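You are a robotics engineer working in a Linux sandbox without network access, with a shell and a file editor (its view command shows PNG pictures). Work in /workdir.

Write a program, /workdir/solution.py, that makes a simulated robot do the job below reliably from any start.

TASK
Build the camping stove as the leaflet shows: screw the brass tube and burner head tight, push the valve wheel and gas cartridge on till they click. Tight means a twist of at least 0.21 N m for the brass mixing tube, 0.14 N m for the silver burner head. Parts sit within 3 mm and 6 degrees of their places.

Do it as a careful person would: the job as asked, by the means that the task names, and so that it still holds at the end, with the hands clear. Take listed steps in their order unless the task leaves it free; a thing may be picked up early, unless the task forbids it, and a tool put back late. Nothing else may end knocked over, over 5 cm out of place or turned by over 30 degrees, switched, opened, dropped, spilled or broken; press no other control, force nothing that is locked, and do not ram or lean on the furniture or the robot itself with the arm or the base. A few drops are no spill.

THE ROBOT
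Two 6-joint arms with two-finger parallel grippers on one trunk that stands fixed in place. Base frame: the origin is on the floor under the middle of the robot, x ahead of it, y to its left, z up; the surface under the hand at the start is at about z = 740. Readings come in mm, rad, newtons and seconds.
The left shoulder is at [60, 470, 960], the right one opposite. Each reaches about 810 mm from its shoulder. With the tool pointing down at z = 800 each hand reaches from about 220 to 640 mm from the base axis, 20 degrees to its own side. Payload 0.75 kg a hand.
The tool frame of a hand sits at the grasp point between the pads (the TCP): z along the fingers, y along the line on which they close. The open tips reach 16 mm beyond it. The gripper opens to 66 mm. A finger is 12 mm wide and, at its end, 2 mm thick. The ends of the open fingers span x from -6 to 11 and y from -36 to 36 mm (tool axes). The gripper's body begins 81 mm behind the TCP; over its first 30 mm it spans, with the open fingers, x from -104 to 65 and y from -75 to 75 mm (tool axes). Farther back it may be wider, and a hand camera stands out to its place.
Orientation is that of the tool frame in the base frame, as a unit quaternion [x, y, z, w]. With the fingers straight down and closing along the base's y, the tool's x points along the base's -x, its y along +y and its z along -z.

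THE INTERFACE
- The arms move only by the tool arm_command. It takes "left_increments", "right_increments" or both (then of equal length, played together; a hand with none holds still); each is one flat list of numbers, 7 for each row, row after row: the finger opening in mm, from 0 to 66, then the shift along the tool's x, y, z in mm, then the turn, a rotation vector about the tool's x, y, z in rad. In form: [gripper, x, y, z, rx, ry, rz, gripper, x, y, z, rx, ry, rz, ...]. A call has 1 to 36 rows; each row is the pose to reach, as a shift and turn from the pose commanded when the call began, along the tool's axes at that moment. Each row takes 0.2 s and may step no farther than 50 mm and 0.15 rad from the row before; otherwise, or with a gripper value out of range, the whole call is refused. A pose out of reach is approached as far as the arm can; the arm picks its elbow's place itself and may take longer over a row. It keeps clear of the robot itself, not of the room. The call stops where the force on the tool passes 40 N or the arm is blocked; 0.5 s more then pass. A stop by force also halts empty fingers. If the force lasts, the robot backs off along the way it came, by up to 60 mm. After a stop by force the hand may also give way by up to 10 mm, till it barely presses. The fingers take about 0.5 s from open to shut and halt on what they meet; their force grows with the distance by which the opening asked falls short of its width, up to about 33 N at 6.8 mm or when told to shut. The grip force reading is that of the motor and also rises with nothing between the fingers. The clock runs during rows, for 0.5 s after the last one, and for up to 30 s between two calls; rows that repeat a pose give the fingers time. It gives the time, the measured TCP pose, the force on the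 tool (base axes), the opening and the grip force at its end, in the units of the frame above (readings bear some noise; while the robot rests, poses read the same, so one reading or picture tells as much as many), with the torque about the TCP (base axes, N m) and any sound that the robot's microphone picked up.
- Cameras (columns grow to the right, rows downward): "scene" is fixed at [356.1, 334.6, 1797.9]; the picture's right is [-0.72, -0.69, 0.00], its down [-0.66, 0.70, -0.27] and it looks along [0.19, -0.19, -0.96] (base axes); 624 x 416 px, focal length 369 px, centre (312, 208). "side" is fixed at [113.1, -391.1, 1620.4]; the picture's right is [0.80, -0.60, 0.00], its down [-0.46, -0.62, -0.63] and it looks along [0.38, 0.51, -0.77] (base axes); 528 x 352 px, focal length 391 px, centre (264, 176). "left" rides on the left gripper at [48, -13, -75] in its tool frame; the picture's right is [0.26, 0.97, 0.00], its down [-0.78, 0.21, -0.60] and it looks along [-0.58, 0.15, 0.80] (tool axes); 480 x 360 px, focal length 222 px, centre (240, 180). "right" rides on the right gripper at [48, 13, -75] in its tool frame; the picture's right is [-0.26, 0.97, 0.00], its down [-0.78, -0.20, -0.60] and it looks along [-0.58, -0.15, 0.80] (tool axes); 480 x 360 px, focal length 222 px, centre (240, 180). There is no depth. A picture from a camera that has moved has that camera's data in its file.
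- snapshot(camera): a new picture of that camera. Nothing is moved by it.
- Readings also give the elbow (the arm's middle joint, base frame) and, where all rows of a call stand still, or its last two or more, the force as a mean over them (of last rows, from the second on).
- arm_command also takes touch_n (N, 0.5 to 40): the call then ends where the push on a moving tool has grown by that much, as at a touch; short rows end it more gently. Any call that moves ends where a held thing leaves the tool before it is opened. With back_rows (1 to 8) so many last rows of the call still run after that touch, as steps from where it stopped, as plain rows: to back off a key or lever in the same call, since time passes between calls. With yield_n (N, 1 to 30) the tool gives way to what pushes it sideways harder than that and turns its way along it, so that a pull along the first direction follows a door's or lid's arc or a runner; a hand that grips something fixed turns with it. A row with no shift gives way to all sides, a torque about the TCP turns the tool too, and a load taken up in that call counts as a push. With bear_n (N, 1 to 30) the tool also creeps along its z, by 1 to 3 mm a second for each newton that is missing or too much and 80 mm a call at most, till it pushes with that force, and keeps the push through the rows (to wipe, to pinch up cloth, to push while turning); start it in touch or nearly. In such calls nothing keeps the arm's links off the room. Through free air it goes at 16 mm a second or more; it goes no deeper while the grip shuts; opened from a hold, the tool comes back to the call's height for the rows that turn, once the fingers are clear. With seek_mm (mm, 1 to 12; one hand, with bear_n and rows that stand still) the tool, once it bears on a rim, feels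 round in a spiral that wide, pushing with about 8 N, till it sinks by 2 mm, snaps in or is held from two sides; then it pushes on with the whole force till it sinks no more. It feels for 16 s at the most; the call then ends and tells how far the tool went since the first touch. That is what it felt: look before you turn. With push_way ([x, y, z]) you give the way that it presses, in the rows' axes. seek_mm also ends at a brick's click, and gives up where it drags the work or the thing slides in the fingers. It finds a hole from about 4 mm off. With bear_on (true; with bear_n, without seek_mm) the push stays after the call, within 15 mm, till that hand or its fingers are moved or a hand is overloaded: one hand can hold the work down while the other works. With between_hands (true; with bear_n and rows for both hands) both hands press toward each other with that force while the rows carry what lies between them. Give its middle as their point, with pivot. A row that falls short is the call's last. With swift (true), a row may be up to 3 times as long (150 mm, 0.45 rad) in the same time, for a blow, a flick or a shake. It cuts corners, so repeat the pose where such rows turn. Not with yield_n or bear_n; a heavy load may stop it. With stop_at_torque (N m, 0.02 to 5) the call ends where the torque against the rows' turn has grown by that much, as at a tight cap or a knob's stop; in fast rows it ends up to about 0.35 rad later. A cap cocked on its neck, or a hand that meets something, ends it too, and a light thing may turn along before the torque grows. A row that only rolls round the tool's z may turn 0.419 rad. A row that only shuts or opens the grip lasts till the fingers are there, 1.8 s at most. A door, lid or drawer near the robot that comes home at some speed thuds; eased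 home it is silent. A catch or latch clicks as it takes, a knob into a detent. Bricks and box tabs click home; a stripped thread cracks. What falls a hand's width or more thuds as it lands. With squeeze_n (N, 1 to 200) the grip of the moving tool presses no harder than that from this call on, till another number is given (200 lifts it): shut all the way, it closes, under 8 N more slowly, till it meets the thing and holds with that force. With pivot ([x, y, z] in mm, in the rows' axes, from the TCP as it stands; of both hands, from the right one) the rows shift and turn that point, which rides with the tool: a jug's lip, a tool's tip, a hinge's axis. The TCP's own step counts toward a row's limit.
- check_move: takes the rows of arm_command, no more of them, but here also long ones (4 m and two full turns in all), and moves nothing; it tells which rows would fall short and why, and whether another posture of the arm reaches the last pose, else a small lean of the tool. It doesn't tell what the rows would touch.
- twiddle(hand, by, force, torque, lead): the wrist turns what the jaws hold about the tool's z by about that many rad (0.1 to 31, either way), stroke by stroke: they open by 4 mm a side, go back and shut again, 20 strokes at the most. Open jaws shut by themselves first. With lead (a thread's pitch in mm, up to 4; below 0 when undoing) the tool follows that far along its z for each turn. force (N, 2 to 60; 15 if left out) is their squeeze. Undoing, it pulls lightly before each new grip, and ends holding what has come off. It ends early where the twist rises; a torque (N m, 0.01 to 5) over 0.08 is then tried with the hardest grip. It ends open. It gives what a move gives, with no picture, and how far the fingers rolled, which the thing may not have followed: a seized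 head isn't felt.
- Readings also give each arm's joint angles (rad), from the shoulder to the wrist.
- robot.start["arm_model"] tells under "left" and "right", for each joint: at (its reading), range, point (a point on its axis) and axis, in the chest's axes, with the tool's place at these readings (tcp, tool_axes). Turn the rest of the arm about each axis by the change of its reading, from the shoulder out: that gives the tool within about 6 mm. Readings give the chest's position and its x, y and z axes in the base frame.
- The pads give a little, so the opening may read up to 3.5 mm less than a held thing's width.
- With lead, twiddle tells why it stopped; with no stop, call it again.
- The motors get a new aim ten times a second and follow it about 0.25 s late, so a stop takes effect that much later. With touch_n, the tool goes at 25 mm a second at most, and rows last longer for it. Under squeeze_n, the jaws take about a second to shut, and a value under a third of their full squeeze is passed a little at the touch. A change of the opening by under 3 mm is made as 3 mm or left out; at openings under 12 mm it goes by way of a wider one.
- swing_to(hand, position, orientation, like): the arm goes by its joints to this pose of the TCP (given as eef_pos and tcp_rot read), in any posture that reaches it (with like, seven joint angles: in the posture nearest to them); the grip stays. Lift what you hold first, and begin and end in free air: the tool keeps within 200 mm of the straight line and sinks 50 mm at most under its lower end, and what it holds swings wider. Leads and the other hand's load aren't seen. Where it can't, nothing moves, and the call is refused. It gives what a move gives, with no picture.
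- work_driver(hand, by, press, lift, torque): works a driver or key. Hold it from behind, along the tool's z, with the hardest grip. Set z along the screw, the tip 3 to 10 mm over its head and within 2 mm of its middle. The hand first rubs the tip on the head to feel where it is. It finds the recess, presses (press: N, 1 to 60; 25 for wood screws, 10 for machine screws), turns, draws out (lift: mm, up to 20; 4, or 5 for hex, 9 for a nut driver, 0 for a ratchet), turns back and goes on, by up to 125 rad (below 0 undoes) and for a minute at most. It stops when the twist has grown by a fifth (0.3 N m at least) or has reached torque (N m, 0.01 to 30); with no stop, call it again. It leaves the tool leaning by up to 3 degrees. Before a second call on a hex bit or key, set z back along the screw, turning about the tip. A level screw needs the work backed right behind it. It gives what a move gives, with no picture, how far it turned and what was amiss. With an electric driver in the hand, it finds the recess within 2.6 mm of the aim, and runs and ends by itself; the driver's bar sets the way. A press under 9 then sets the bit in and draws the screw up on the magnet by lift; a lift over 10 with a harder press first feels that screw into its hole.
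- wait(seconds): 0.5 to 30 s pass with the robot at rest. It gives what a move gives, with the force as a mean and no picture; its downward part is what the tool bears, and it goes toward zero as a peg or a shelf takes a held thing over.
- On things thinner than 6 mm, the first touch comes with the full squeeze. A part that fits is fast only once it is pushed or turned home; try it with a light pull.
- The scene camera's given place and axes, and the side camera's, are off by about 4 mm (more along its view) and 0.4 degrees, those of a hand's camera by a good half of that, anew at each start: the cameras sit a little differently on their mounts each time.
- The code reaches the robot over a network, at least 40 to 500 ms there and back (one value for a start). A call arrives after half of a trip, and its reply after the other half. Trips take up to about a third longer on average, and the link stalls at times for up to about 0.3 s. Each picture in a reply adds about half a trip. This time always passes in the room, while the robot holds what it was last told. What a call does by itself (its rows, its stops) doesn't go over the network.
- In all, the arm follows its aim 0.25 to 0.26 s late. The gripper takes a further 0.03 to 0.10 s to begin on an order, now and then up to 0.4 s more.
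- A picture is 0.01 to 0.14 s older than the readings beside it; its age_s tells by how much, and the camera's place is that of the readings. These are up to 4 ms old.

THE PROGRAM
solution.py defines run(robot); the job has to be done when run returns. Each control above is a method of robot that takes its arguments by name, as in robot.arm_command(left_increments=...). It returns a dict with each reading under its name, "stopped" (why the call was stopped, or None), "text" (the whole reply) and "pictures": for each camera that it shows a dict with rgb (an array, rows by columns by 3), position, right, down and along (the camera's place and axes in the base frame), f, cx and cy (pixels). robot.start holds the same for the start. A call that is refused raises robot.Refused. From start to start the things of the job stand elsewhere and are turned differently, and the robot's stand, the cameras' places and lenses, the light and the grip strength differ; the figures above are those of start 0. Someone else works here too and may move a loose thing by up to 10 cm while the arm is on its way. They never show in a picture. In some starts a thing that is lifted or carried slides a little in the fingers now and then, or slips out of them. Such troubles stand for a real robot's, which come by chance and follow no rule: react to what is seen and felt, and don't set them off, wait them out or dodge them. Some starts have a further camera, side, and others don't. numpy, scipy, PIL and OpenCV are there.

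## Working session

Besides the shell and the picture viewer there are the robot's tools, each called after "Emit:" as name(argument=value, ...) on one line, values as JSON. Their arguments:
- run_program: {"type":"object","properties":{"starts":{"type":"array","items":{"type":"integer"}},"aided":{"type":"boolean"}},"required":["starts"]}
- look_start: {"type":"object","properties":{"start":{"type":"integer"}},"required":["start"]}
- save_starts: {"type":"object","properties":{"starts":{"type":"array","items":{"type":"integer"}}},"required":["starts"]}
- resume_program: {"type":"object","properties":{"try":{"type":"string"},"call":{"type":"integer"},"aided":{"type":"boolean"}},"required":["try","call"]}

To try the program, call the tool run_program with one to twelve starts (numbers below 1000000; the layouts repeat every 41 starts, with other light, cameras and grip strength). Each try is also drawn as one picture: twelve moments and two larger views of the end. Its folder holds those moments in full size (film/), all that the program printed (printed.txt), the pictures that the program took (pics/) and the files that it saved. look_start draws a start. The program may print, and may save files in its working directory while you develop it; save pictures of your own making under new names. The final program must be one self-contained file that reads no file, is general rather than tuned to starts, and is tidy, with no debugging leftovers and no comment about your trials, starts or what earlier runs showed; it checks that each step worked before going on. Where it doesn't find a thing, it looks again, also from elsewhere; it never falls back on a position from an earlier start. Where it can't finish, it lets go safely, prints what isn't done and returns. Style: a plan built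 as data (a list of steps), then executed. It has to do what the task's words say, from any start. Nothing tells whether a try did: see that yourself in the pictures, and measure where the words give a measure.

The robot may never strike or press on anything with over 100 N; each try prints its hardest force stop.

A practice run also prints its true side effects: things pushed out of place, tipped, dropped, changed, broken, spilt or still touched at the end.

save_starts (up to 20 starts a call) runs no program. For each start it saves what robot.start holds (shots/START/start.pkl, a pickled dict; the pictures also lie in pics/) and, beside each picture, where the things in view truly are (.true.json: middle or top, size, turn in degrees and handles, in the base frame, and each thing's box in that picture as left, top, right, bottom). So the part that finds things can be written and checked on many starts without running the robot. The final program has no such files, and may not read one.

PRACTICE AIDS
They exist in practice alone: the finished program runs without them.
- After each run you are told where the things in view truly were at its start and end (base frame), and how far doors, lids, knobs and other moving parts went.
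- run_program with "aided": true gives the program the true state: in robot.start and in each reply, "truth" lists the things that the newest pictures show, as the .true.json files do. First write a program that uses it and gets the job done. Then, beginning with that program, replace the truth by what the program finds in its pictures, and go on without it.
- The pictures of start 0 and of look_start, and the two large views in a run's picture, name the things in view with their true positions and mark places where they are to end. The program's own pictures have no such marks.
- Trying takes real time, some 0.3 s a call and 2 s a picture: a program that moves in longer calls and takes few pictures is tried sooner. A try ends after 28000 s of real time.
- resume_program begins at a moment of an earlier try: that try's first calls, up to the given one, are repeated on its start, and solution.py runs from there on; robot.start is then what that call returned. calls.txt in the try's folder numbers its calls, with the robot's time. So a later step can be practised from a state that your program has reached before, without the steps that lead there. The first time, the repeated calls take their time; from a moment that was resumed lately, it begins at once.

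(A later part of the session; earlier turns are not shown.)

```bash
cd /workdir; cat src/a_geom.py src/c_kin.py src/d_things.py
```

```text
import itertools
from collections import namedtuple
from contextlib import suppress
from functools import cached_property, lru_cache

import cv2
import numpy as np
from scipy.linalg import block_diag
from scipy.spatial import ConvexHull
from scipy.spatial.transform import Rotation

# ---------------------------------------------------------------- poses (4 x 4, mm and rad)
EX, EY, EZ = np.eye(3)
DEG = np.pi / 180


def unit(v):
    return np.asarray(v, float) / np.linalg.norm(v)


def rot(v):
    """Rotation matrix of a rotation vector."""
    return cv2.Rodrigues(np.asarray(v, float))[0]


def rotvec(R):
    return Rotation.from_matrix(R[:3, :3]).as_rotvec()


def pose(p=(0, 0, 0), R=None):
    T = np.eye(4)
    T[:3, 3] = p
    if R is not None:
        T[:3, :3] = R
    return T


def shift(x=0.0, y=0.0, z=0.0):
    return pose((x, y, z))


def turn(axis, angle):
    return pose(R=rot(np.asarray(axis) * angle))


def nudge(x):
    """Pose of a shift x[:3] and a rotation vector x[3:6]."""
    return pose(x[:3], rot(x[3:6]))


def gap(A, B):
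    """Shift and rotation vector that lead from A to B, in the axes of A."""
    D = inv(A) @ B
    return np.r_[D[:3, 3], rotvec(D)]


def inv(T):
    return pose(-T[:3, :3].T @ T[:3, 3], T[:3, :3].T)


def put(T, points):
    return np.asarray(points, float) @ T[:3, :3].T + T[:3, 3]


def wrap(a, period=2 * np.pi):
    return (a + period / 2) % period - period / 2


def ring(radius, n, z=0.0, phase=0.0):
    a = phase + np.arange(n) * 2 * np.pi / n
    return np.c_[radius * np.cos(a), radius * np.sin(a), np.full(n, z)]


def oblong(x, y, z):
    """Corners of a level rectangle with half sides x and y."""
    return np.array([[x, y, z], [-x, y, z], [-x, -y, z], [x, -y, z]], float)


# ---------------------------------------------------------------- shapes
class Shape:
    """A rigid form: edges and round sides that show, and convex blocks that hide and collide."""

    def __init__(self, step=2.5):
        self.step = step
        self.edges = np.zeros((0, 2, 3))
        self.cones = []
        self.blocks = []
        self.skin = np.zeros((0, 3))

    def _points(self, points, tangents):
        self.edges = np.concatenate([self.edges, np.stack([points, tangents], 1)])
        return self

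    def line(self, a, b):
        a, b = np.asarray(a, float), np.asarray(b, float)
        n = max(1, int(np.linalg.norm(b - a) / self.step + 0.137))
        t = (np.arange(n)[:, None] + 0.75) / (n + 0.5)
        return self._points(a + t * (b - a), np.tile(unit(b - a), (n, 1)))

    def loop(self, corners):
        for a, b in zip(corners, np.roll(corners, -1, 0)):
            self.line(a, b)
        return self

    def circle(self, radius, z):
        n = max(10, int(2 * np.pi * radius / self.step + 0.137))
        return self._points(ring(radius, n, z), ring(1, n, 0, np.pi / 2))

    def block(self, *corners):
        corners = np.vstack(corners)
        hull = ConvexHull(corners)
        middle = corners.mean(0)
        radius = np.linalg.norm(corners - middle, axis=1).max()
        self.blocks.append((np.unique(hull.equations.round(4), axis=0), middle, radius))
        skin, step = [self.skin, corners], max(3.0, radius / 10)
        for face, (ends, others) in enumerate(zip(hull.simplices, hull.neighbors)):
            for k, other in enumerate(others):
                if other > face and hull.equations[face, :3] @ hull.equations[other, :3] < 0.9999:
                    a, b = corners[np.delete(ends, k)]
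                    skin.append(np.linspace(a, b, int(np.linalg.norm(b - a) / step) + 2)[1:-1])
        self.skin = np.vstack(skin)
        return self

    def prism(self, top, foot, foot_edges=True):
        self.loop(top).block(top, foot)
        for a, b in zip(top, foot):
            self.line(a, b)
        return self.loop(foot) if foot_edges else self

    def box(self, x, y, z, foot_edges=True):
        """A box between the given pairs of bounds."""
        flat = np.array([[x[1], y[1]], [x[0], y[1]], [x[0], y[0]], [x[1], y[0]]], float)
        return self.prism(np.c_[flat, [z[1]] * 4], np.c_[flat, [z[0]] * 4], foot_edges)

    def rounded_box(self, x, y, z, r):
        """A box with rounded edges, which show only where they are its outline."""
        low, high = np.array([x, y, z], float).T + [[r], [-r]]
        inner = np.array([[a, b, c] for a in (low[0], high[0]) for b in (low[1], high[1]) for c in (low[2], high[2])])
        for i, j in [(i, i + k) for k in (1, 2, 4) for i in range(8) if not i & k]:
            self.cones.append((inner[i], r, inner[j], r))
        return self.block(*[inner + r * np.sign(inner - inner.mean(0)) * d for d in np.eye(3)])

    def cone(self, r0, z0, r1, z1, rims=(True, True), solid=True):
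        """A round piece about z, with its two rims as edges."""
        self.cones.append((np.array([0, 0, z0], float), r0, np.array([0, 0, z1], float), r1))
        for r, z, shown in ((r0, z0, rims[0]), (r1, z1, rims[1])):
            if shown:
                self.circle(r, z)
        n = 16 if max(r0, r1) < 25 else 32
        return self.block(ring(r0, n, z0), ring(r1, n, z1)) if solid else self

    def add(self, other, T=np.eye(4), edges=True):
        R = T[:3, :3]
        if edges:
            self._points(put(T, other.edges[:, 0]), other.edges[:, 1] @ R.T)
            self.cones += [(put(T, a), ra, put(T, b), rb) for a, ra, b, rb in other.cones]
        for planes, middle, radius in other.blocks:
            n = planes[:, :3] @ R.T
            self.blocks.append((np.c_[n, planes[:, 3] - n @ T[:3, 3]], put(T, middle), radius))
        self.skin = np.vstack([self.skin, put(T, other.skin)])
        return self

    def outline(self, eye):
        """Edge points and tangents, with the outlines of the round sides as seen from eye."""
        extra = Shape(self.step)
        for a, ra, b, rb in self.cones:
            height = np.linalg.norm(b - a)
            axis = (b - a) / height
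            along = (eye - a) @ axis
            out = eye - a - along * axis
            c = (ra + (rb - ra) * along / height) / max(np.linalg.norm(out), 1e-6)
            if abs(c) < 0.98:
                for sign in (1, -1):
                    d = c * unit(out) + sign * np.sqrt(1 - c * c) * np.cross(axis, unit(out))
                    extra.line(a + ra * d, b + rb * d)
        both = np.concatenate([self.edges, extra.edges])
        return both[:, 0], both[:, 1]

    def hides(self, eye, points, grow=-0.15):
        """Which of the points lie behind or in a block, grown by so many mm, as seen from eye."""
        hidden = np.zeros(len(points), bool)
        rays = points - eye
        lengths = np.linalg.norm(rays, axis=1)
        for planes, middle, radius in self.blocks:
            radius += 2 * abs(grow)
            along = rays @ (middle - eye) / lengths
            near = np.flatnonzero(~hidden & ((middle - eye) @ (middle - eye) - along ** 2 < radius ** 2))
            if not len(near):
                continue
            start = planes[:, :3] @ eye + planes[:, 3] - grow
            slope = rays[near] @ planes[:, :3].T
            slope[np.abs(slope) < 1e-9] = 1e-9
            t = -start / slope
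            enter = np.where(slope < 0, t, 0).max(1).clip(0)
            hidden[near] = enter < np.where(slope > 0, t, 1).min(1).clip(None, 1)
        return hidden

    def distance(self, points, limit):
        """How far the nearest of the points is from the blocks, up to limit; negative inside."""
        for planes, middle, radius in self.blocks:
            near = points[((points - middle) ** 2).sum(1) < (radius + max(limit, 0)) ** 2]
            if len(near):
                limit = min(limit, (near @ planes[:, :3].T + planes[:, 3]).max(1).min())
        return limit

    @cached_property
    def ball(self):
        """Middle and radius of a sphere round the blocks."""
        middle = (self.skin.min(0) + self.skin.max(0)) / 2
        return middle, np.linalg.norm(self.skin - middle, axis=1).max()


def apart(a, A, b, B, limit):
    """The distance between the shapes a and b in the poses A and B, up to limit."""
    if np.linalg.norm(put(A, a.ball[0]) - put(B, b.ball[0])) > a.ball[1] + b.ball[1] + limit:
        return limit
    for one, other, T in ((a, b, inv(B) @ A), (b, a, inv(A) @ B)):
        points = put(T, one.skin)
        points = points[((points - other.ball[0]) ** 2).sum(1) < (other.ball[1] + max(limit, 0)) ** 2]
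        if len(points):
            limit = other.distance(points, limit)
    return limit


# ---------------------------------------------------------------- kinematics
class Chain:
    """One arm: waist, shoulder, elbow, forearm roll, wrist bend, wrist roll."""

    USED = [0, 1, 3, 4, 5, 6]
    CRANK = 0.196  # the upper arm leans forward by this at a reading of zero

    def __init__(self, start, side):
        model = start["arm_model"][side]
        points = np.array(model["point"])
        self.shoulder = np.array(start["chest position"]).round() + points[1]
        self.upper = np.linalg.norm(points[3] - points[1])
        self.fore = np.linalg.norm(points[5] - points[3])
        self.hand = np.linalg.norm(model["tcp"] - points[5])
        mirror = np.sign(model["axis"][0][2])
        self.signs = np.array([mirror, 1, 1, mirror, 1, mirror])
        self.low, self.high = np.array(model["range"])[self.USED].T

    def frames(self, q):
        """The frames of the six joints (each turned by its joint) and of the tool."""
        a = q * self.signs
        steps = [(self.shoulder, EZ), ((0, 0, 0), EY),
                 (self.upper * np.array([np.sin(self.CRANK), 0, np.cos(self.CRANK)]), EY),
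                 ((0, 0, self.fore), EZ), ((0, 0, 0), EY), ((0, 0, 0), EZ)]
        T, out = np.eye(4), []
        for (offset, axis), angle in zip(steps, a):
            T = T @ pose(offset, rot(axis * angle))
            out.append(T)
        return out + [T @ shift(z=self.hand)]

    def tool(self, q):
        return self.frames(q)[-1]

    def jacobian(self, q):
        """Shift of the TCP and turn of the tool (base axes) for each joint."""
        frames = self.frames(q)
        axes = np.array([F[:3, k] * s for F, k, s in zip(frames, (2, 1, 1, 2, 1, 2), self.signs)])
        levers = frames[-1][:3, 3] - np.array([F[:3, 3] for F in frames[:6]])
        return np.vstack([np.cross(axes, levers).T, axes.T])

    def torques(self, q):
        """The torques of the arm's own weight on shoulder and elbow (N m)."""
        frames = self.frames(q)
        reach = np.array([(put(frames[k], (0, 0, z)) - self.shoulder) @ frames[0][:3, 0]
                          for k, z in ((1, 150), (2, 100), (5, 70), (2, 0))])
        return 0.0095 * np.array([reach[:3].sum(), reach[1:3].sum() - 2 * reach[3]])

    def stretch(self, T):
        """Distance from the shoulder to the wrist."""
        return np.linalg.norm(T[:3, 3] - self.hand * T[:3, 2] - self.shoulder)

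    def easy(self, q):
        """Whether a posture keeps well off the joints' ends and off the arm's singular postures."""
        inside = (q > self.low + 0.06).all() and (q < self.high - 0.06).all()
        return inside and q[4] > 0.12 and q[2] > 0.4 and np.linalg.norm((self.frames(q)[4][:3, 3] - self.shoulder)[:2]) > 200

    def solve(self, T, near=None):
        """Joint angles for a tool pose, elbow up; a pose too far away gives a straight arm."""
        w = T[:3, 3] - self.hand * T[:3, 2] - self.shoulder
        d = np.linalg.norm(w)
        bend = np.arccos(np.clip((d * d - self.upper ** 2 - self.fore ** 2) / (2 * self.upper * self.fore), -1, 1))
        lean = np.arccos(w[2] / d) - np.arctan2(self.fore * np.sin(bend), self.upper + self.fore * np.cos(bend))
        waist = np.arctan2(w[1], w[0])
        M = (rot(EZ * waist) @ rot(EY * (lean + bend))).T @ T[:3, :3]
        wrist = [np.arctan2(M[1, 2], M[0, 2]), np.arccos(np.clip(M[2, 2], -1, 1)), np.arctan2(M[2, 1], -M[2, 0])]
        q = np.r_[waist, lean - self.CRANK, bend + self.CRANK, wrist] * self.signs
        if near is not None:
            if abs(wrap(q[3] - near[3])) > np.pi / 2:
                q[3:] = q[3] + np.pi, -q[4], q[5] + np.pi
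            q = near + wrap(q - near)
        return q


# ---------------------------------------------------------------- the things (mm)
# The board's frame has its origin on the board under the stove's boss; the racks lie toward +y.
def spun(*profile, rims=None, step=1.5):
    """A round shape from (radius, height) pairs; rims tells which of them show as edges."""
    shape = Shape(step)
    rims = rims or [1] * len(profile)
    for k, ((r0, z0), (r1, z1)) in enumerate(zip(profile, profile[1:])):
        if z1 > z0:
            shape.cone(r0, z0, r1, z1, (False, False))
    for (r, z), shown in zip(profile, rims):
        if shown:
            shape.circle(r, z)
    return shape


def plate(outline, half, pieces):
    """A flat part in the x-z plane, made of convex pieces of its outline."""
    shape = Shape(2.0)
    front, back = (np.insert(np.array(outline, float), 1, y, axis=1) for y in (half, -half))
    for piece in pieces:
        shape.block(front[piece], back[piece])
    for a, b in zip(front, back):
        shape.line(a, b)
    return shape.loop(front).loop(back)


def socket(T, half, mouth, floor):
    """A socket of the dish, whose mouth has the pose T."""
    top = put(T, oblong(*half, 0))
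    foot = top - np.outer((top[:, 2] - floor) / T[2, 2], T[:3, 2])
    return Shape(2.0).prism(top, foot).loop(put(T, oblong(*mouth, 0)))


PETAL_RACKS = [shift(50, 125 + 40 * k) for k in range(6)]
ARM_RACKS = [shift(-95, 190 + 50 * k) for k in range(3)]
PETAL_MOUTHS = [turn(EZ, (30 + 60 * k) * DEG) @ shift(53.45, 0, 13.9) @ turn(EY, 17 * DEG) @ turn(EZ, np.pi / 2)
                for k in range(6)]
ARM_MOUTHS = [turn(EZ, 120 * k * DEG) @ shift(39.6, 0, 14.55) for k in range(3)]


def racks_shape():
    """What is fixed on the board: the stove's nest, the cartridge's rails and the racks."""
    shape = Shape(2.5)
    shape.loop(oblong(66.7, 66.7, 12.45)).loop(oblong(66.7, 66.7, 0)).loop(oblong(56.5, 56.5, 12.45))
    wall = Shape().block(*[oblong(66.7, 5.1, z) + [0, 61.6, 0] for z in (0, 12.45)])
    for k in range(4):
        shape.add(wall, turn(EZ, k * np.pi / 2))
    for x in (93, 137):
        shape.block(*[oblong(3, 55.5, z) + [x, -245, 0] for z in (0, 6)])
    for racks, x, y, z in ((PETAL_RACKS, 14.56, 6.44, 10.36), (ARM_RACKS, 13.66, 7.0, 11.3)):
        for T in racks:
            shape.add(Shape().box((-x, x), (-y, y), (0, z)), T)
    return shape


def body_shape():
    shape = Shape(2.5).rounded_box((-54, 54), (-54, 54), (0, 38.44), 3.85)
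    shape.prism(ring(19.26, 3, 49.2, np.pi / 2), ring(19.26, 3, 38.44, np.pi / 2))
    shape.add(spun((3.67, 49.2), (3.67, 62.7)))
    shape.rounded_box((-13.7, 13.7), (-70, -51), (17.5, 37.1), 1.2)
    shape.rounded_box((-16.8, 16.8), (-107.7, -67.4), (15.6, 52.4), 1.2)
    shape.add(spun((2.9, 52.4), (2.9, 62.5)), shift(y=-94.1))
    return shape.add(spun((22.2, 107.7), (22.2, 120.9), step=2.5), shift(z=33.3) @ turn(EX, np.pi / 2))


def dish_shape():
    """+x points to a corner of the three-cornered hole."""
    shape = spun((64, 0), (64, 3.53), (27.07, 3.53), (27.07, 12), step=2.0).loop(ring(22.7, 3, 12))
    for T in ARM_MOUTHS:
        shape.add(socket(T, (11.9, 4.88), (9.9, 2.87), 3.53))
    for T in PETAL_MOUTHS:
        shape.add(socket(T, (12.45, 4.38), (10.54, 2.33), 3.53))
    return shape


def petal_shape():
    half = [(9, 0), (9, 11.94), (19.93, 11.94), (29.52, 39.8), (21.93, 53.58), (14.65, 58.08)]
    return plate(half + [(-x, z) for x, z in half[::-1]], 1.0, [[0, 1, 10, 11], list(range(2, 10))])


def pot_arm_shape():
    """+x points to the long end."""
    outline = [(-7.93, 0), (7.93, 0), (7.93, 54.6), (33.9, 60.5), (33.9, 68.4), (-12.9, 68.4),
               (-12.9, 54.6), (-7.93, 54.6)]
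    return plate(outline, 1.5, [[0, 1, 2, 7], [2, 3, 4, 5, 6]])


RACKS, BODY, DISH, PETAL, POT_ARM = racks_shape(), body_shape(), dish_shape(), petal_shape(), pot_arm_shape()
BOARD = Shape(2.5).add(Shape(6).box((-165, 165), (-500, 380), (-15, 0), False)).add(RACKS)
TUBE = spun((16, 0), (16, 2.66), (9.8, 2.66), (9.8, 26), (5.4, 26), (5.4, 35))
HEAD = spun((21.1, 0.3), (21.1, 10.8), (12, 13.3), rims=[1, 1, 0])
WHEEL = spun((12.5, 0), (12.5, 14.45), (10.7, 16.85))
CARTRIDGE = spun((16.6, 0), (16.6, 8.6), (26, 13.6), (32, 20.6), (32.5, 29.6), (32.5, 184.6),
                 rims=[1, 1, 0, 0, 1, 1], step=3.0)
TABLE = Shape().block(*[oblong(500, 900, z) for z in (-15, -60)])
LEAFLET = Shape().block(oblong(100, 330, -15) + [275, 0, 0], oblong(50, 330, 280) + [345, 0, 0])


@lru_cache(None)
def finger_shape(opening):
    """Both fingers, in the tool's frame."""
    shape = Shape()
    tip = [(x, y, 17) for x in (-2.5, 9) for y in (0, 2)]
    root = [(-26, 5, -48), (18, 4, -35), (-22, 25, -38), (16, 25, -36), (-26, 25, -75), (20, 25, -75), (-26, 6, -75)]
    knuckle = [(x, y, z) for x, z in ((16, -33), (27, -44), (27, -60), (16, -75)) for y in (4, 25)]
    for side in (1, -1):
        for corners in (tip + root, knuckle):
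            shape.block((np.array(corners) + [0, opening / 2, 0]) * [1, side, 1])
    return shape


@lru_cache(None)
def hand_shape(opening, margin=0):
    """The fingers with the rail, motors and cameras behind them, the latter grown by a margin."""
    shape = Shape().add(finger_shape(opening))
    for xs, y, zs in (((-26, 18), 76, (-72, -100)), ((-42, 24), 26, (-100, -215)),
                      ((-107, -40), 25, (-95, -140)), ((18, 65), 27, (-69, -96))):
        xs, zs = np.add(xs, (-margin, margin)), np.add(zs, (margin, -margin))
        shape.block([(x, side * (y + margin), z) for x in xs for side in (1, -1) for z in zs])
    return shape
```

```bash
cd /workdir; cat src/e_arm.py src/f_bench.py
```

```text
# ---------------------------------------------------------------- one arm
DOWN = pose(R=np.diag([-1.0, 1.0, -1.0]))


class Trouble(Exception):
    """Something went wrong that calls for another attempt."""


class Stopped(Trouble):
    """A move was cut short."""


class Arm:
    """An arm that learns how its readings err and how far its joints lag behind their commands.

    error holds the joints' offsets (6), their give under the arm's weight (2), the shift of the
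    board (3), the camera's seat (6), and what is left in the present posture (6).
    """

    LASTING = np.r_[[0.015, 0.02, 0.02, 0.03, 0.035, 0.03], 0.002, 0.004, 8, 8, 6, 1.3, 1.0, 2.5, [0.003] * 3]
    PASSING = np.r_[[0.35] * 3, [0.002] * 3]
    BANDS = np.array([2.7, 14, 5.5, 2.5, 4.5, 3.5]) * 1e-3  # friction holds a joint within these
    SCATTER = np.array([1.1, 1.8, 2.3, 2.2, 3.2, 2.0]) * 1e-3  # and this is how evenly it lands
    STIFFNESS = np.array([80, 265, 227, 10, 37, 10.4])  # N m for each rad by which a joint is held back

    def __init__(self, robot, side):
        self.robot, self.side, self.reply = robot, side, robot.start
        self.chain = Chain(robot.start, side)
        self.aim = self.q = self.read()
        self.mount = inv(self.chain.tool(self.q)) @ Picture(robot.start["pictures"][side]).given
        self.parking = self.chain.solve(shift(290, 490 * np.sign(self.chain.shoulder[1]), 1040) @ DOWN)
        self.board = np.eye(4)
        self.opening, self.squeeze = 66.0, 200
        self.held, self.least_gap = None, 0.0
        self.heard = ""
        self.error = np.zeros(23)
        self.cov = np.diag(np.r_[self.LASTING, self.PASSING] ** 2)
        self.lag = np.c_[np.zeros(6), self.BANDS]
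        self.lag_cov = np.array([np.diag([0.007, 0.25 * band]) ** 2 for band in self.BANDS])
        self.way = np.zeros(6)

    def reading(self, name):
        return np.array(self.reply[f"{self.side}_{name}"])

    @property
    def gap(self):
        return float(self.reading("finger_gap"))

    def read(self):
        """The joint angles, refined by the more finely given position."""
        q = self.reading("joint angles")[Chain.USED]
        J, miss = self.chain.jacobian(q)[:3], self.reading("eef_pos") - self.chain.tool(q)[:3, 3]
        return q + J.T @ np.linalg.solve(J @ J.T + 1e4 * np.eye(3), miss)

    # Where the hand truly is, in the board's frame.
    def offsets(self, q, error):
        return error[:6] + np.r_[0, error[6:8] * self.chain.torques(q), 0, 0, 0]

    def tool(self, q=None, error=None):
        q, error = self.q if q is None else q, self.error if error is None else error
        T = self.chain.tool(q + self.offsets(q, error))
        return inv(self.board) @ shift(*error[8:11]) @ T @ nudge(error[17:])

    def seat(self, error=None):
        return self.mount @ nudge((self.error if error is None else error)[11:17])

    def camera(self, error=None):
        return self.tool(error=error) @ self.seat(error)

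    def bearing(self, point):
        """The direction in which a point lies from the shoulder."""
        x, y, _ = point - put(inv(self.board), self.chain.shoulder)
        return np.arctan2(y, x)

    def distance(self, point):
        """How far a point is from the shoulder."""
        return np.linalg.norm(put(self.board, point) - self.chain.shoulder)

    def solve(self, T, near=None):
        """The readings at which the tool has the pose T, or None where the arm can't take it."""
        goal = shift(*-self.error[8:11]) @ self.board @ T @ inv(nudge(self.error[17:]))
        if self.chain.stretch(goal) > 603:
            return None
        q = self.chain.solve(goal, near)
        q = q - self.offsets(q, self.error)
        inside = (q > self.chain.low + 0.04).all() and (q < self.chain.high - 0.04).all()
        return q if inside and abs(q[4]) > 0.12 else None

    def expect(self):
        """How the board, as the camera sees it, shifts with the errors."""
        here = self.camera()
        steps = 1e-5 * np.eye(23)
        return np.array([gap(inv(here), inv(self.camera(self.error + d))) for d in steps]).T / 1e-5

    def learn(self, fit, J):
        gain = self.cov @ J.T @ fit.stiffness
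        self.error = self.error + gain @ fit.x
        self.cov = self.cov - gain @ (fit.prior - fit.cov) @ gain.T

    def unsettle(self, distance):
        """Allows for the board having slid and turned by about so many mm."""
        self.cov[[0, 8, 9], [0, 8, 9]] += (distance * np.array([0.002, 1.2, 1.2])) ** 2

    # Moving.
    def note(self, reply):
        """Takes in new readings."""
        self.reply, before = reply, self.q
        self.q = self.read()
        self.heard += str(reply.get("heard") or "")
        keep = np.r_[np.ones(17), np.full(6, np.exp(-np.abs(self.q - before).sum()))]
        self.error = self.error * keep
        self.cov = self.cov * np.outer(keep, keep) + np.diag((1 - keep ** 2) * np.r_[self.LASTING, self.PASSING] ** 2)

    def send(self, aims, **options):
        """Commands these joint angles, one row each."""
        for first in range(0, len(aims), 30):
            part, origin = aims[first:first + 30], self.chain.tool(self.aim)
            rows = [float(v) for q in part for v in (self.opening, *gap(origin, self.chain.tool(q)))]
            try:
                self.note(self.robot.arm_command(**{f"{self.side}_increments": rows}, **options))
            except self.robot.Refused as refusal:
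                raise Trouble(f"a move of the {self.side} hand was refused: {refusal}") from None
            self.aim = part[-1]
            stopped, short = self.reply["stopped"], "out of reach" in self.reply["text"]
            if stopped or short:
                self.aim = self.q if stopped else self.q + self.lag[:, 0] + self.way * self.lag[:, 1]
                self.way = np.zeros(6)
                self.lag_cov[:, 0, 0] += 0.005 ** 2
            if self.held and (self.gap < self.least_gap or "left the tool" in str(stopped)):
                thing, self.held = self.held, None
                thing.lose()
                raise Trouble(f"the {thing.name} slipped out of the {self.side} hand")
            if stopped or short:
                raise Stopped(f"the {self.side} hand was stopped: {stopped or 'out of reach'}")

    def follow(self, path, pace=1.0, free=True):
        """Goes through these readings. Each joint's command leads by the lag that is expected."""
        path = np.array([self.q, *path])
        poses = [self.chain.tool(q) for q in path]
        steps = np.array([gap(A, B) for A, B in zip(poses, poses[1:])])
        reach = np.abs(np.diff(path, axis=0))
        cost = np.maximum(np.linalg.norm(steps[:, :3], axis=1) / 30, np.linalg.norm(steps[:, 3:], axis=1) / 0.11)
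        cost = np.maximum(cost, np.maximum(reach[:, :3].sum(1) / 0.07, reach[:, 3:].sum(1) / 0.13))
        clock = np.r_[0, np.cumsum(cost / pace)]
        ticks = [clock[-1]]
        for step in np.minimum(1, 0.2 * 1.6 ** np.minimum(np.arange(999), 9)):
            if ticks[0] - step <= 0:
                break
            ticks.insert(0, ticks[0] - step)
        aims, last, at, moved = [], self.aim, self.q, np.zeros(6, bool)
        aim = last.clip(*(self.q + self.lag[:, 0] + side * np.abs(self.lag[:, 1]) for side in (-1, 1)))
        for t in ticks:
            q = np.array([np.interp(t, clock, column) for column in path.T])
            go = np.abs(q - at) > 0.0008
            go |= moved & ((q - at) * self.way > 0)
            self.way = np.where(go, np.sign(q - at), self.way)
            aim = np.where(go, q + self.lag[:, 0] + self.way * self.lag[:, 1], aim)
            aims += self.between(last, aim)
            last, at, moved = aim, np.where(go, q, at), moved | go
        travel = reach.sum(0)
        self.send(aims + [aim])
        if free:
            for j in np.flatnonzero(moved):
                h, P = np.array([1, self.way[j]]), self.lag_cov[j]
                P += np.diag([0.003 ** 2 * min(travel.sum(), 2) + 0.0004 ** 2, (0.03 * self.BANDS[j]) ** 2])
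                gain = P @ h / (h @ P @ h + (self.SCATTER[j] + 0.01 * min(travel[j], 0.1)) ** 2)
                self.lag[j] += gain * (aim[j] - self.q[j] - h @ self.lag[j])
                P -= np.outer(gain, h @ P)

    def between(self, a, b):
        """Rows from a to b that are short enough."""
        step = gap(self.chain.tool(a), self.chain.tool(b))
        n = int(max(np.linalg.norm(step[:3]) / 47, np.linalg.norm(step[3:]) / 0.14)) + 1
        return [a + (b - a) * (k + 1) / n for k in range(n)]

    def line(self, T, start=None):
        """The readings along a straight way of the tool to T, and whether the arm gets all the way."""
        q = self.q if start is None else start
        A = self.tool(q)
        step = gap(A, T)
        n = int(max(np.linalg.norm(step[:3]) / 8, np.linalg.norm(step[3:]) / 0.05)) + 1
        path = []
        for k in range(n):
            q = self.solve(A @ nudge(step * (k + 1) / n), q)
            if q is None:
                break
            path.append(q)
        return path, len(path) == n

    def glide(self, T, partly=False, **options):
        """Moves the tool straight to T, or, if partly will do, as far as it gets."""
        path, whole = self.line(T)
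        if not (whole or partly):
            raise Trouble(f"the {self.side} hand can't reach that far")
        if path:
            self.follow(path, **options)

    def relax(self):
        """Commands the posture that the arm has come to, so that it no longer presses."""
        aim = self.q + self.lag[:, 0]
        self.send(list(np.linspace(self.aim, aim, int(np.abs(aim - self.aim).max() / 0.03) + 2)[1:]))
        self.way = np.zeros(6)

    def bear(self, q, force, point):
        """Commands the joints so far beyond the posture q that a point of the tool exerts this force."""
        J, lever = self.chain.jacobian(q), self.chain.tool(q)[:3, :3] @ point
        give = (J[:3].T @ force + J[3:].T @ np.cross(lever, force)) / 1000 / self.STIFFNESS
        aim = q + self.lag[:, 0] + give + give.clip(-self.lag[:, 1], self.lag[:, 1])
        rows = max(3, int(np.abs(aim - self.aim).max() / 0.015))
        self.send([*np.linspace(self.aim, aim, rows + 1)[1:], aim, aim])

    def trim(self, goal, lead, slack):
        """The readings that best bring the frame lead (in the tool) to goal, and the present misfit.

        Each joint that moves adds its scatter, so only those are used that are worth it.
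        """
        here = self.tool() @ lead
        miss = gap(here, goal) / slack
        J = np.array([gap(here, self.tool(self.q + d) @ lead) / slack for d in 1e-5 * np.eye(6)]).T / 1e-5
        noise = (J ** 2).sum(0) * self.SCATTER ** 2
        best = miss @ miss, np.zeros(6)
        for used in itertools.product((0, 1), repeat=6):
            A = J * used
            step = np.linalg.solve(A.T @ A + np.eye(6) / 0.05 ** 2, A.T @ miss)
            cost = ((miss - J @ step) ** 2).sum() + 0.6 * noise @ used
            best = min(best, (cost, step), key=lambda pair: pair[0])
        return self.q + best[1], miss @ miss

    def settle(self, goal, lead=np.eye(4), slack=(0.7, 0.7, 0.9), tries=4):
        """Corrects the posture till the frame lead is about within slack (mm, its own axes) of goal."""
        for _ in range(tries):
            q, misfit = self.trim(goal, lead, np.r_[slack, [0.015] * 3])
            if misfit < 2 or np.abs(q - self.q).max() < 0.0008:
                break
            self.follow([q])
        if np.linalg.norm(gap(self.tool() @ lead, goal)[:3]) > 9:
            raise Trouble(f"the {self.side} hand doesn't get to where it should")

    def grip(self, opening, squeeze=200):
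        """Opens or shuts the fingers; they press no harder than squeeze (N)."""
        self.opening = float(opening)
        self.send([self.aim] * 4, **({} if squeeze == self.squeeze else {"squeeze_n": squeeze}))
        self.squeeze = squeeze


# ---------------------------------------------------------------- the bench
def spread(x, y, z, rx, ry, rz):
    """Covariance of a pose from its standard deviations (mm and degrees)."""
    return np.diag([x, y, z, rx * DEG, ry * DEG, rz * DEG]) ** 2


def carried(cov, T):
    """A pose covariance in the axes of a frame that has the pose T in the former one."""
    R, (x, y, z) = T[:3, :3], T[:3, 3]
    A = block_diag(R.T, R.T)
    A[:3, 3:] = -R.T @ np.array([[0, -z, y], [z, 0, -x], [-y, x, 0]])
    return A @ cov @ A.T


FIRM = spread(0.1, 0.1, 0.1, 0.1, 0.1, 0.1)


class Thing:
    """A thing with its pose on what bears it: the board, another thing, or a hand."""

    def __init__(self, name, shape, T, landmark=False, lost=False):
        self.name, self.shape, self.landmark = name, shape, landmark
        self.bearer, self.rest, self.cov, self.lost = None, T, FIRM, lost

    @property
    def holder(self):
        return self.bearer if isinstance(self.bearer, Arm) else None

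    @property
    def T(self):
        if self.bearer is None:
            return self.rest
        return (self.holder.tool() if self.holder else self.bearer.T) @ self.rest

    def within(self, other):
        """Whether this is the other thing or is borne by it."""
        return self is other or isinstance(self.bearer, Thing) and self.bearer.within(other)

    def lay(self, bearer, cov, T=None):
        T = self.T if T is None else T
        self.bearer, self.rest, self.cov, self.lost = bearer, np.eye(4), cov, False
        self.rest = inv(self.T) @ T

    def lose(self):
        """Notes that the thing has to be looked for; till then it counts as lying under its last place."""
        T = self.T.copy()
        T[2, 3] -= put(T, self.shape.skin)[:, 2].min()
        self.lay(None, spread(5, 5, 1, 1, 1, 5), T)
        self.lost = True

    def relabel(self, S):
        """Counts the thing as turned by S, which leaves it looking the same."""
        self.rest, self.cov = self.rest @ S, carried(self.cov, S)


class Bench:
    """What is known of the things, and the means to look at them and to keep clear of them."""

    def __init__(self, robot):
        self.robot = robot
        self.arms = self.left, self.right = Arm(robot, "left"), Arm(robot, "right")
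        self.things = {}
        self.add("table", TABLE, np.eye(4))
        self.add("leaflet", LEAFLET, np.eye(4))
        self.add("board", BOARD, np.eye(4), landmark=True)
        self.add("body", BODY, np.eye(4), landmark=True)
        self.add("cartridge", CARTRIDGE, shift(115, -141.9, 32.5) @ turn(EX, np.pi / 2))
        for name, shape in (("dish", DISH), ("tube", TUBE), ("head", HEAD), ("wheel", WHEEL)):
            self.add(name, shape, shift(z=-500), lost=True)
        for k, T in enumerate(PETAL_RACKS):
            self.add(f"petal {k + 1}", PETAL, T @ turn(EX, 2.16 * DEG), landmark=True)
        for k, T in enumerate(ARM_RACKS):
            self.add(f"pot arm {k + 1}", POT_ARM, T @ turn(EX, 2.4 * DEG), landmark=True)

    def add(self, name, *args, **options):
        self.things[name] = Thing(name, *args, **options)

    def other(self, arm):
        return self.left if arm is self.right else self.right

    def shift_board(self, T):
        """Notes where the board lies in the base frame."""
        for arm in self.arms:
            arm.board = pose(T[:3, 3], rot(EZ * rotvec(T)[2]))

    def listen(self):
        for arm in self.arms:
            arm.heard = ""

    def snapped(self):
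        """Whether a catch has been heard to take since listen."""
        return any("snap" in arm.heard for arm in self.arms)

    # Looking.
    def picture(self, camera):
        return Picture(self.robot.snapshot(camera=camera)["pictures"][camera])

    def screens(self, arm, without):
        back = inv(arm.camera())
        screens = [(shape(round(a.gap)), back @ a.tool(), 1.5)
                   for shape, a in ((finger_shape, arm), (hand_shape, self.other(arm)))]
        for thing in self.things.values():
            if thing not in without and thing.shape not in (TABLE, LEAFLET):
                doubt = np.sqrt(np.trace(thing.cov[:3, :3]))
                screens.append((thing.shape, back @ thing.T, -0.15 if doubt < 1 else min(doubt, 4)))
        return screens

    def look(self, arm):
        """Takes a picture with the hand's camera and learns from the landmarks where the hand is."""
        picture = self.picture(arm.side)
        arm.q = arm.chain.solve(picture.given @ inv(arm.mount), arm.q)
        landmarks = [thing for thing in self.things.values() if thing.landmark]
        shape = Shape(2.5)
        for thing in landmarks:
            shape.add(thing.shape, thing.T)
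        J = arm.expect()
        blur = carried(spread(0.1, 0.1, 0.2, 0.04, 0.04, 0.04), inv(arm.camera()))
        fit = Fit(picture, shape, inv(arm.camera()), J @ arm.cov @ J.T + blur, self.screens(arm, landmarks))
        fit.search(1200).refine()
        picture.located = fit.support > 0.5 and fit.count > 40 and fit.surprise < 6
        if picture.located:
            arm.learn(fit, J)
        TRACE("look", arm, fit)
        return picture

    def fit(self, arm, picture, thing, T=None, cov=None):
        """Fits a thing, with all that it bears, to the hand's picture, near where it is expected."""
        T, cov = thing.T if T is None else T, thing.cov if cov is None else cov
        parts = [part for part in self.things.values() if part.within(thing)]
        shape = Shape(thing.shape.step)
        for part in parts:
            shape.add(part.shape, inv(thing.T) @ part.T)
        fit = Fit(picture, shape, inv(arm.camera()) @ T, cov, self.screens(arm, parts))
        return fit.search().refine()

    def measure(self, arm, picture, thing, doubt=0, least=0.55):
        """Corrects a thing's pose from the hand's picture; tells whether it was there."""
        fit = self.fit(arm, picture, thing, cov=thing.cov + doubt)
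        TRACE(thing.name, arm, fit)
        if fit.support < least or fit.count < 15:
            return False
        thing.rest, thing.cov = thing.rest @ nudge(fit.x), fit.cov
        return True

    # Keeping clear.
    def clearance(self, arm, q, opening=None, load=None, ignore=(), limit=30.0):
        """The least distance from the arm, and from a load (shape, pose in the tool), to other things."""
        T = arm.tool(q)
        bodies = [(hand_shape(round(arm.opening if opening is None else opening)), T)]
        if load:
            bodies.append((load[0], T @ load[1]))
        others = [(thing.shape, thing.T) for thing in self.things.values()
                  if thing not in ignore and thing.bearer is not arm]
        other = self.other(arm)
        if other not in ignore:
            others.append((hand_shape(round(other.gap), 25), other.tool()))
        frames = [inv(arm.board) @ F for F in arm.chain.frames(q)]
        links = np.linspace(frames[2][:3, 3], frames[4][:3, 3], 16)
        for shape, S in others:
            for body, B in bodies:
                limit = apart(body, B, shape, S, limit)
            limit = min(limit, shape.distance(put(inv(S), links), limit + 32) - 32)
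        return limit

    def clear(self, arm, a, b, margin):
        """Whether the straight way between two postures keeps the margin, or gains it from its ends."""
        load = arm.held and (arm.held.shape, arm.held.rest)
        length = np.abs(b - a) @ [650, 650, 500, 250, 250, 110]
        ends = [self.clearance(arm, q, load=load, limit=margin) for q in (a, b)]
        done = 0.0
        while done < length:
            wanted = min(margin, ends[0] - 2 + 0.05 * done, ends[1] - 2 + 0.05 * (length - done))
            room = self.clearance(arm, a + (b - a) * done / length, load=load, limit=margin + 60)
            if room < wanted:
                return False
            done += max(12, 1.5 * (room - wanted))
        return True

    def route(self, arm, goal, margin=20):
        """A way through free air to a posture: straight, or by way of raised postures at either end."""
        rng = np.random.default_rng(2)
        lifts = [np.array([0, -k * share, k * (share - 1), 0, k, 0]) for k in (0.12, 0.3, 0.5) for share in (1, 1.6)]
        pairs = sorted(itertools.product([np.zeros(6)] + lifts, repeat=2), key=lambda pair: np.abs(pair).sum())
        pairs += [[lifts[rng.integers(6)] + rng.normal(0, [0.1, 0.15, 0.2, 0.2, 0.3, 0.2]) for _ in "ab"] for _ in range(60)]

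        @lru_cache(None)
        def clear(a, b):
            return a == b or self.clear(arm, np.array(a), np.array(b), margin)

        for up, down in pairs:
            way = [q + lift for q, lift in ((arm.q, up), (goal, down)) if lift.any()]
            stops = [tuple(q) for q in (arm.q, *way, goal)]
            if all(arm.chain.easy(q) for q in way) and all(clear(a, b) for a, b in zip(stops, stops[1:])):
                return [*way, goal]
        raise Trouble(f"there is no free way for the {arm.side} hand")

    def travel(self, arm, goal):
        arm.follow(self.route(arm, goal))

    def park(self, arm):
        """Takes a hand up and out to its own side, where it hides nothing from the fixed cameras."""
        if np.abs(arm.parking - arm.q).max() > 0.1:
            self.travel(arm, arm.parking)

    def viewpoint(self, arm, point, heading, tilt, distance, row=100):
        """The posture in which the camera sees a point from that far, or None."""
        R = rot(EZ * heading) @ rot(EY * -tilt) @ np.diag([-1.0, 1.0, -1.0])
        offset = put(arm.seat(), unit([0, (row - 180) / 222, 1]) * distance)
        q = arm.solve(pose(np.asarray(point) - R @ offset, R))
        load = arm.held and (arm.held.shape, arm.held.rest)
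        return q if q is not None and self.clearance(arm, q, load=load) > 15 else None

    def visit(self, arm, point, heading, tilt, distance):
        """Goes to see a point about from there (heading is off the shoulder's bearing); tells whether it can."""
        views = (self.viewpoint(arm, point, arm.bearing(point) + heading * share, tilt + more, distance + farther)
                 for farther in (0, 60) for share in (1, 0.7, 0.4) for more in np.arange(0, 1.1, 0.2))
        q = next((q for q in views if q is not None), None)
        if q is not None:
            self.travel(arm, q)
        return q is not None
```

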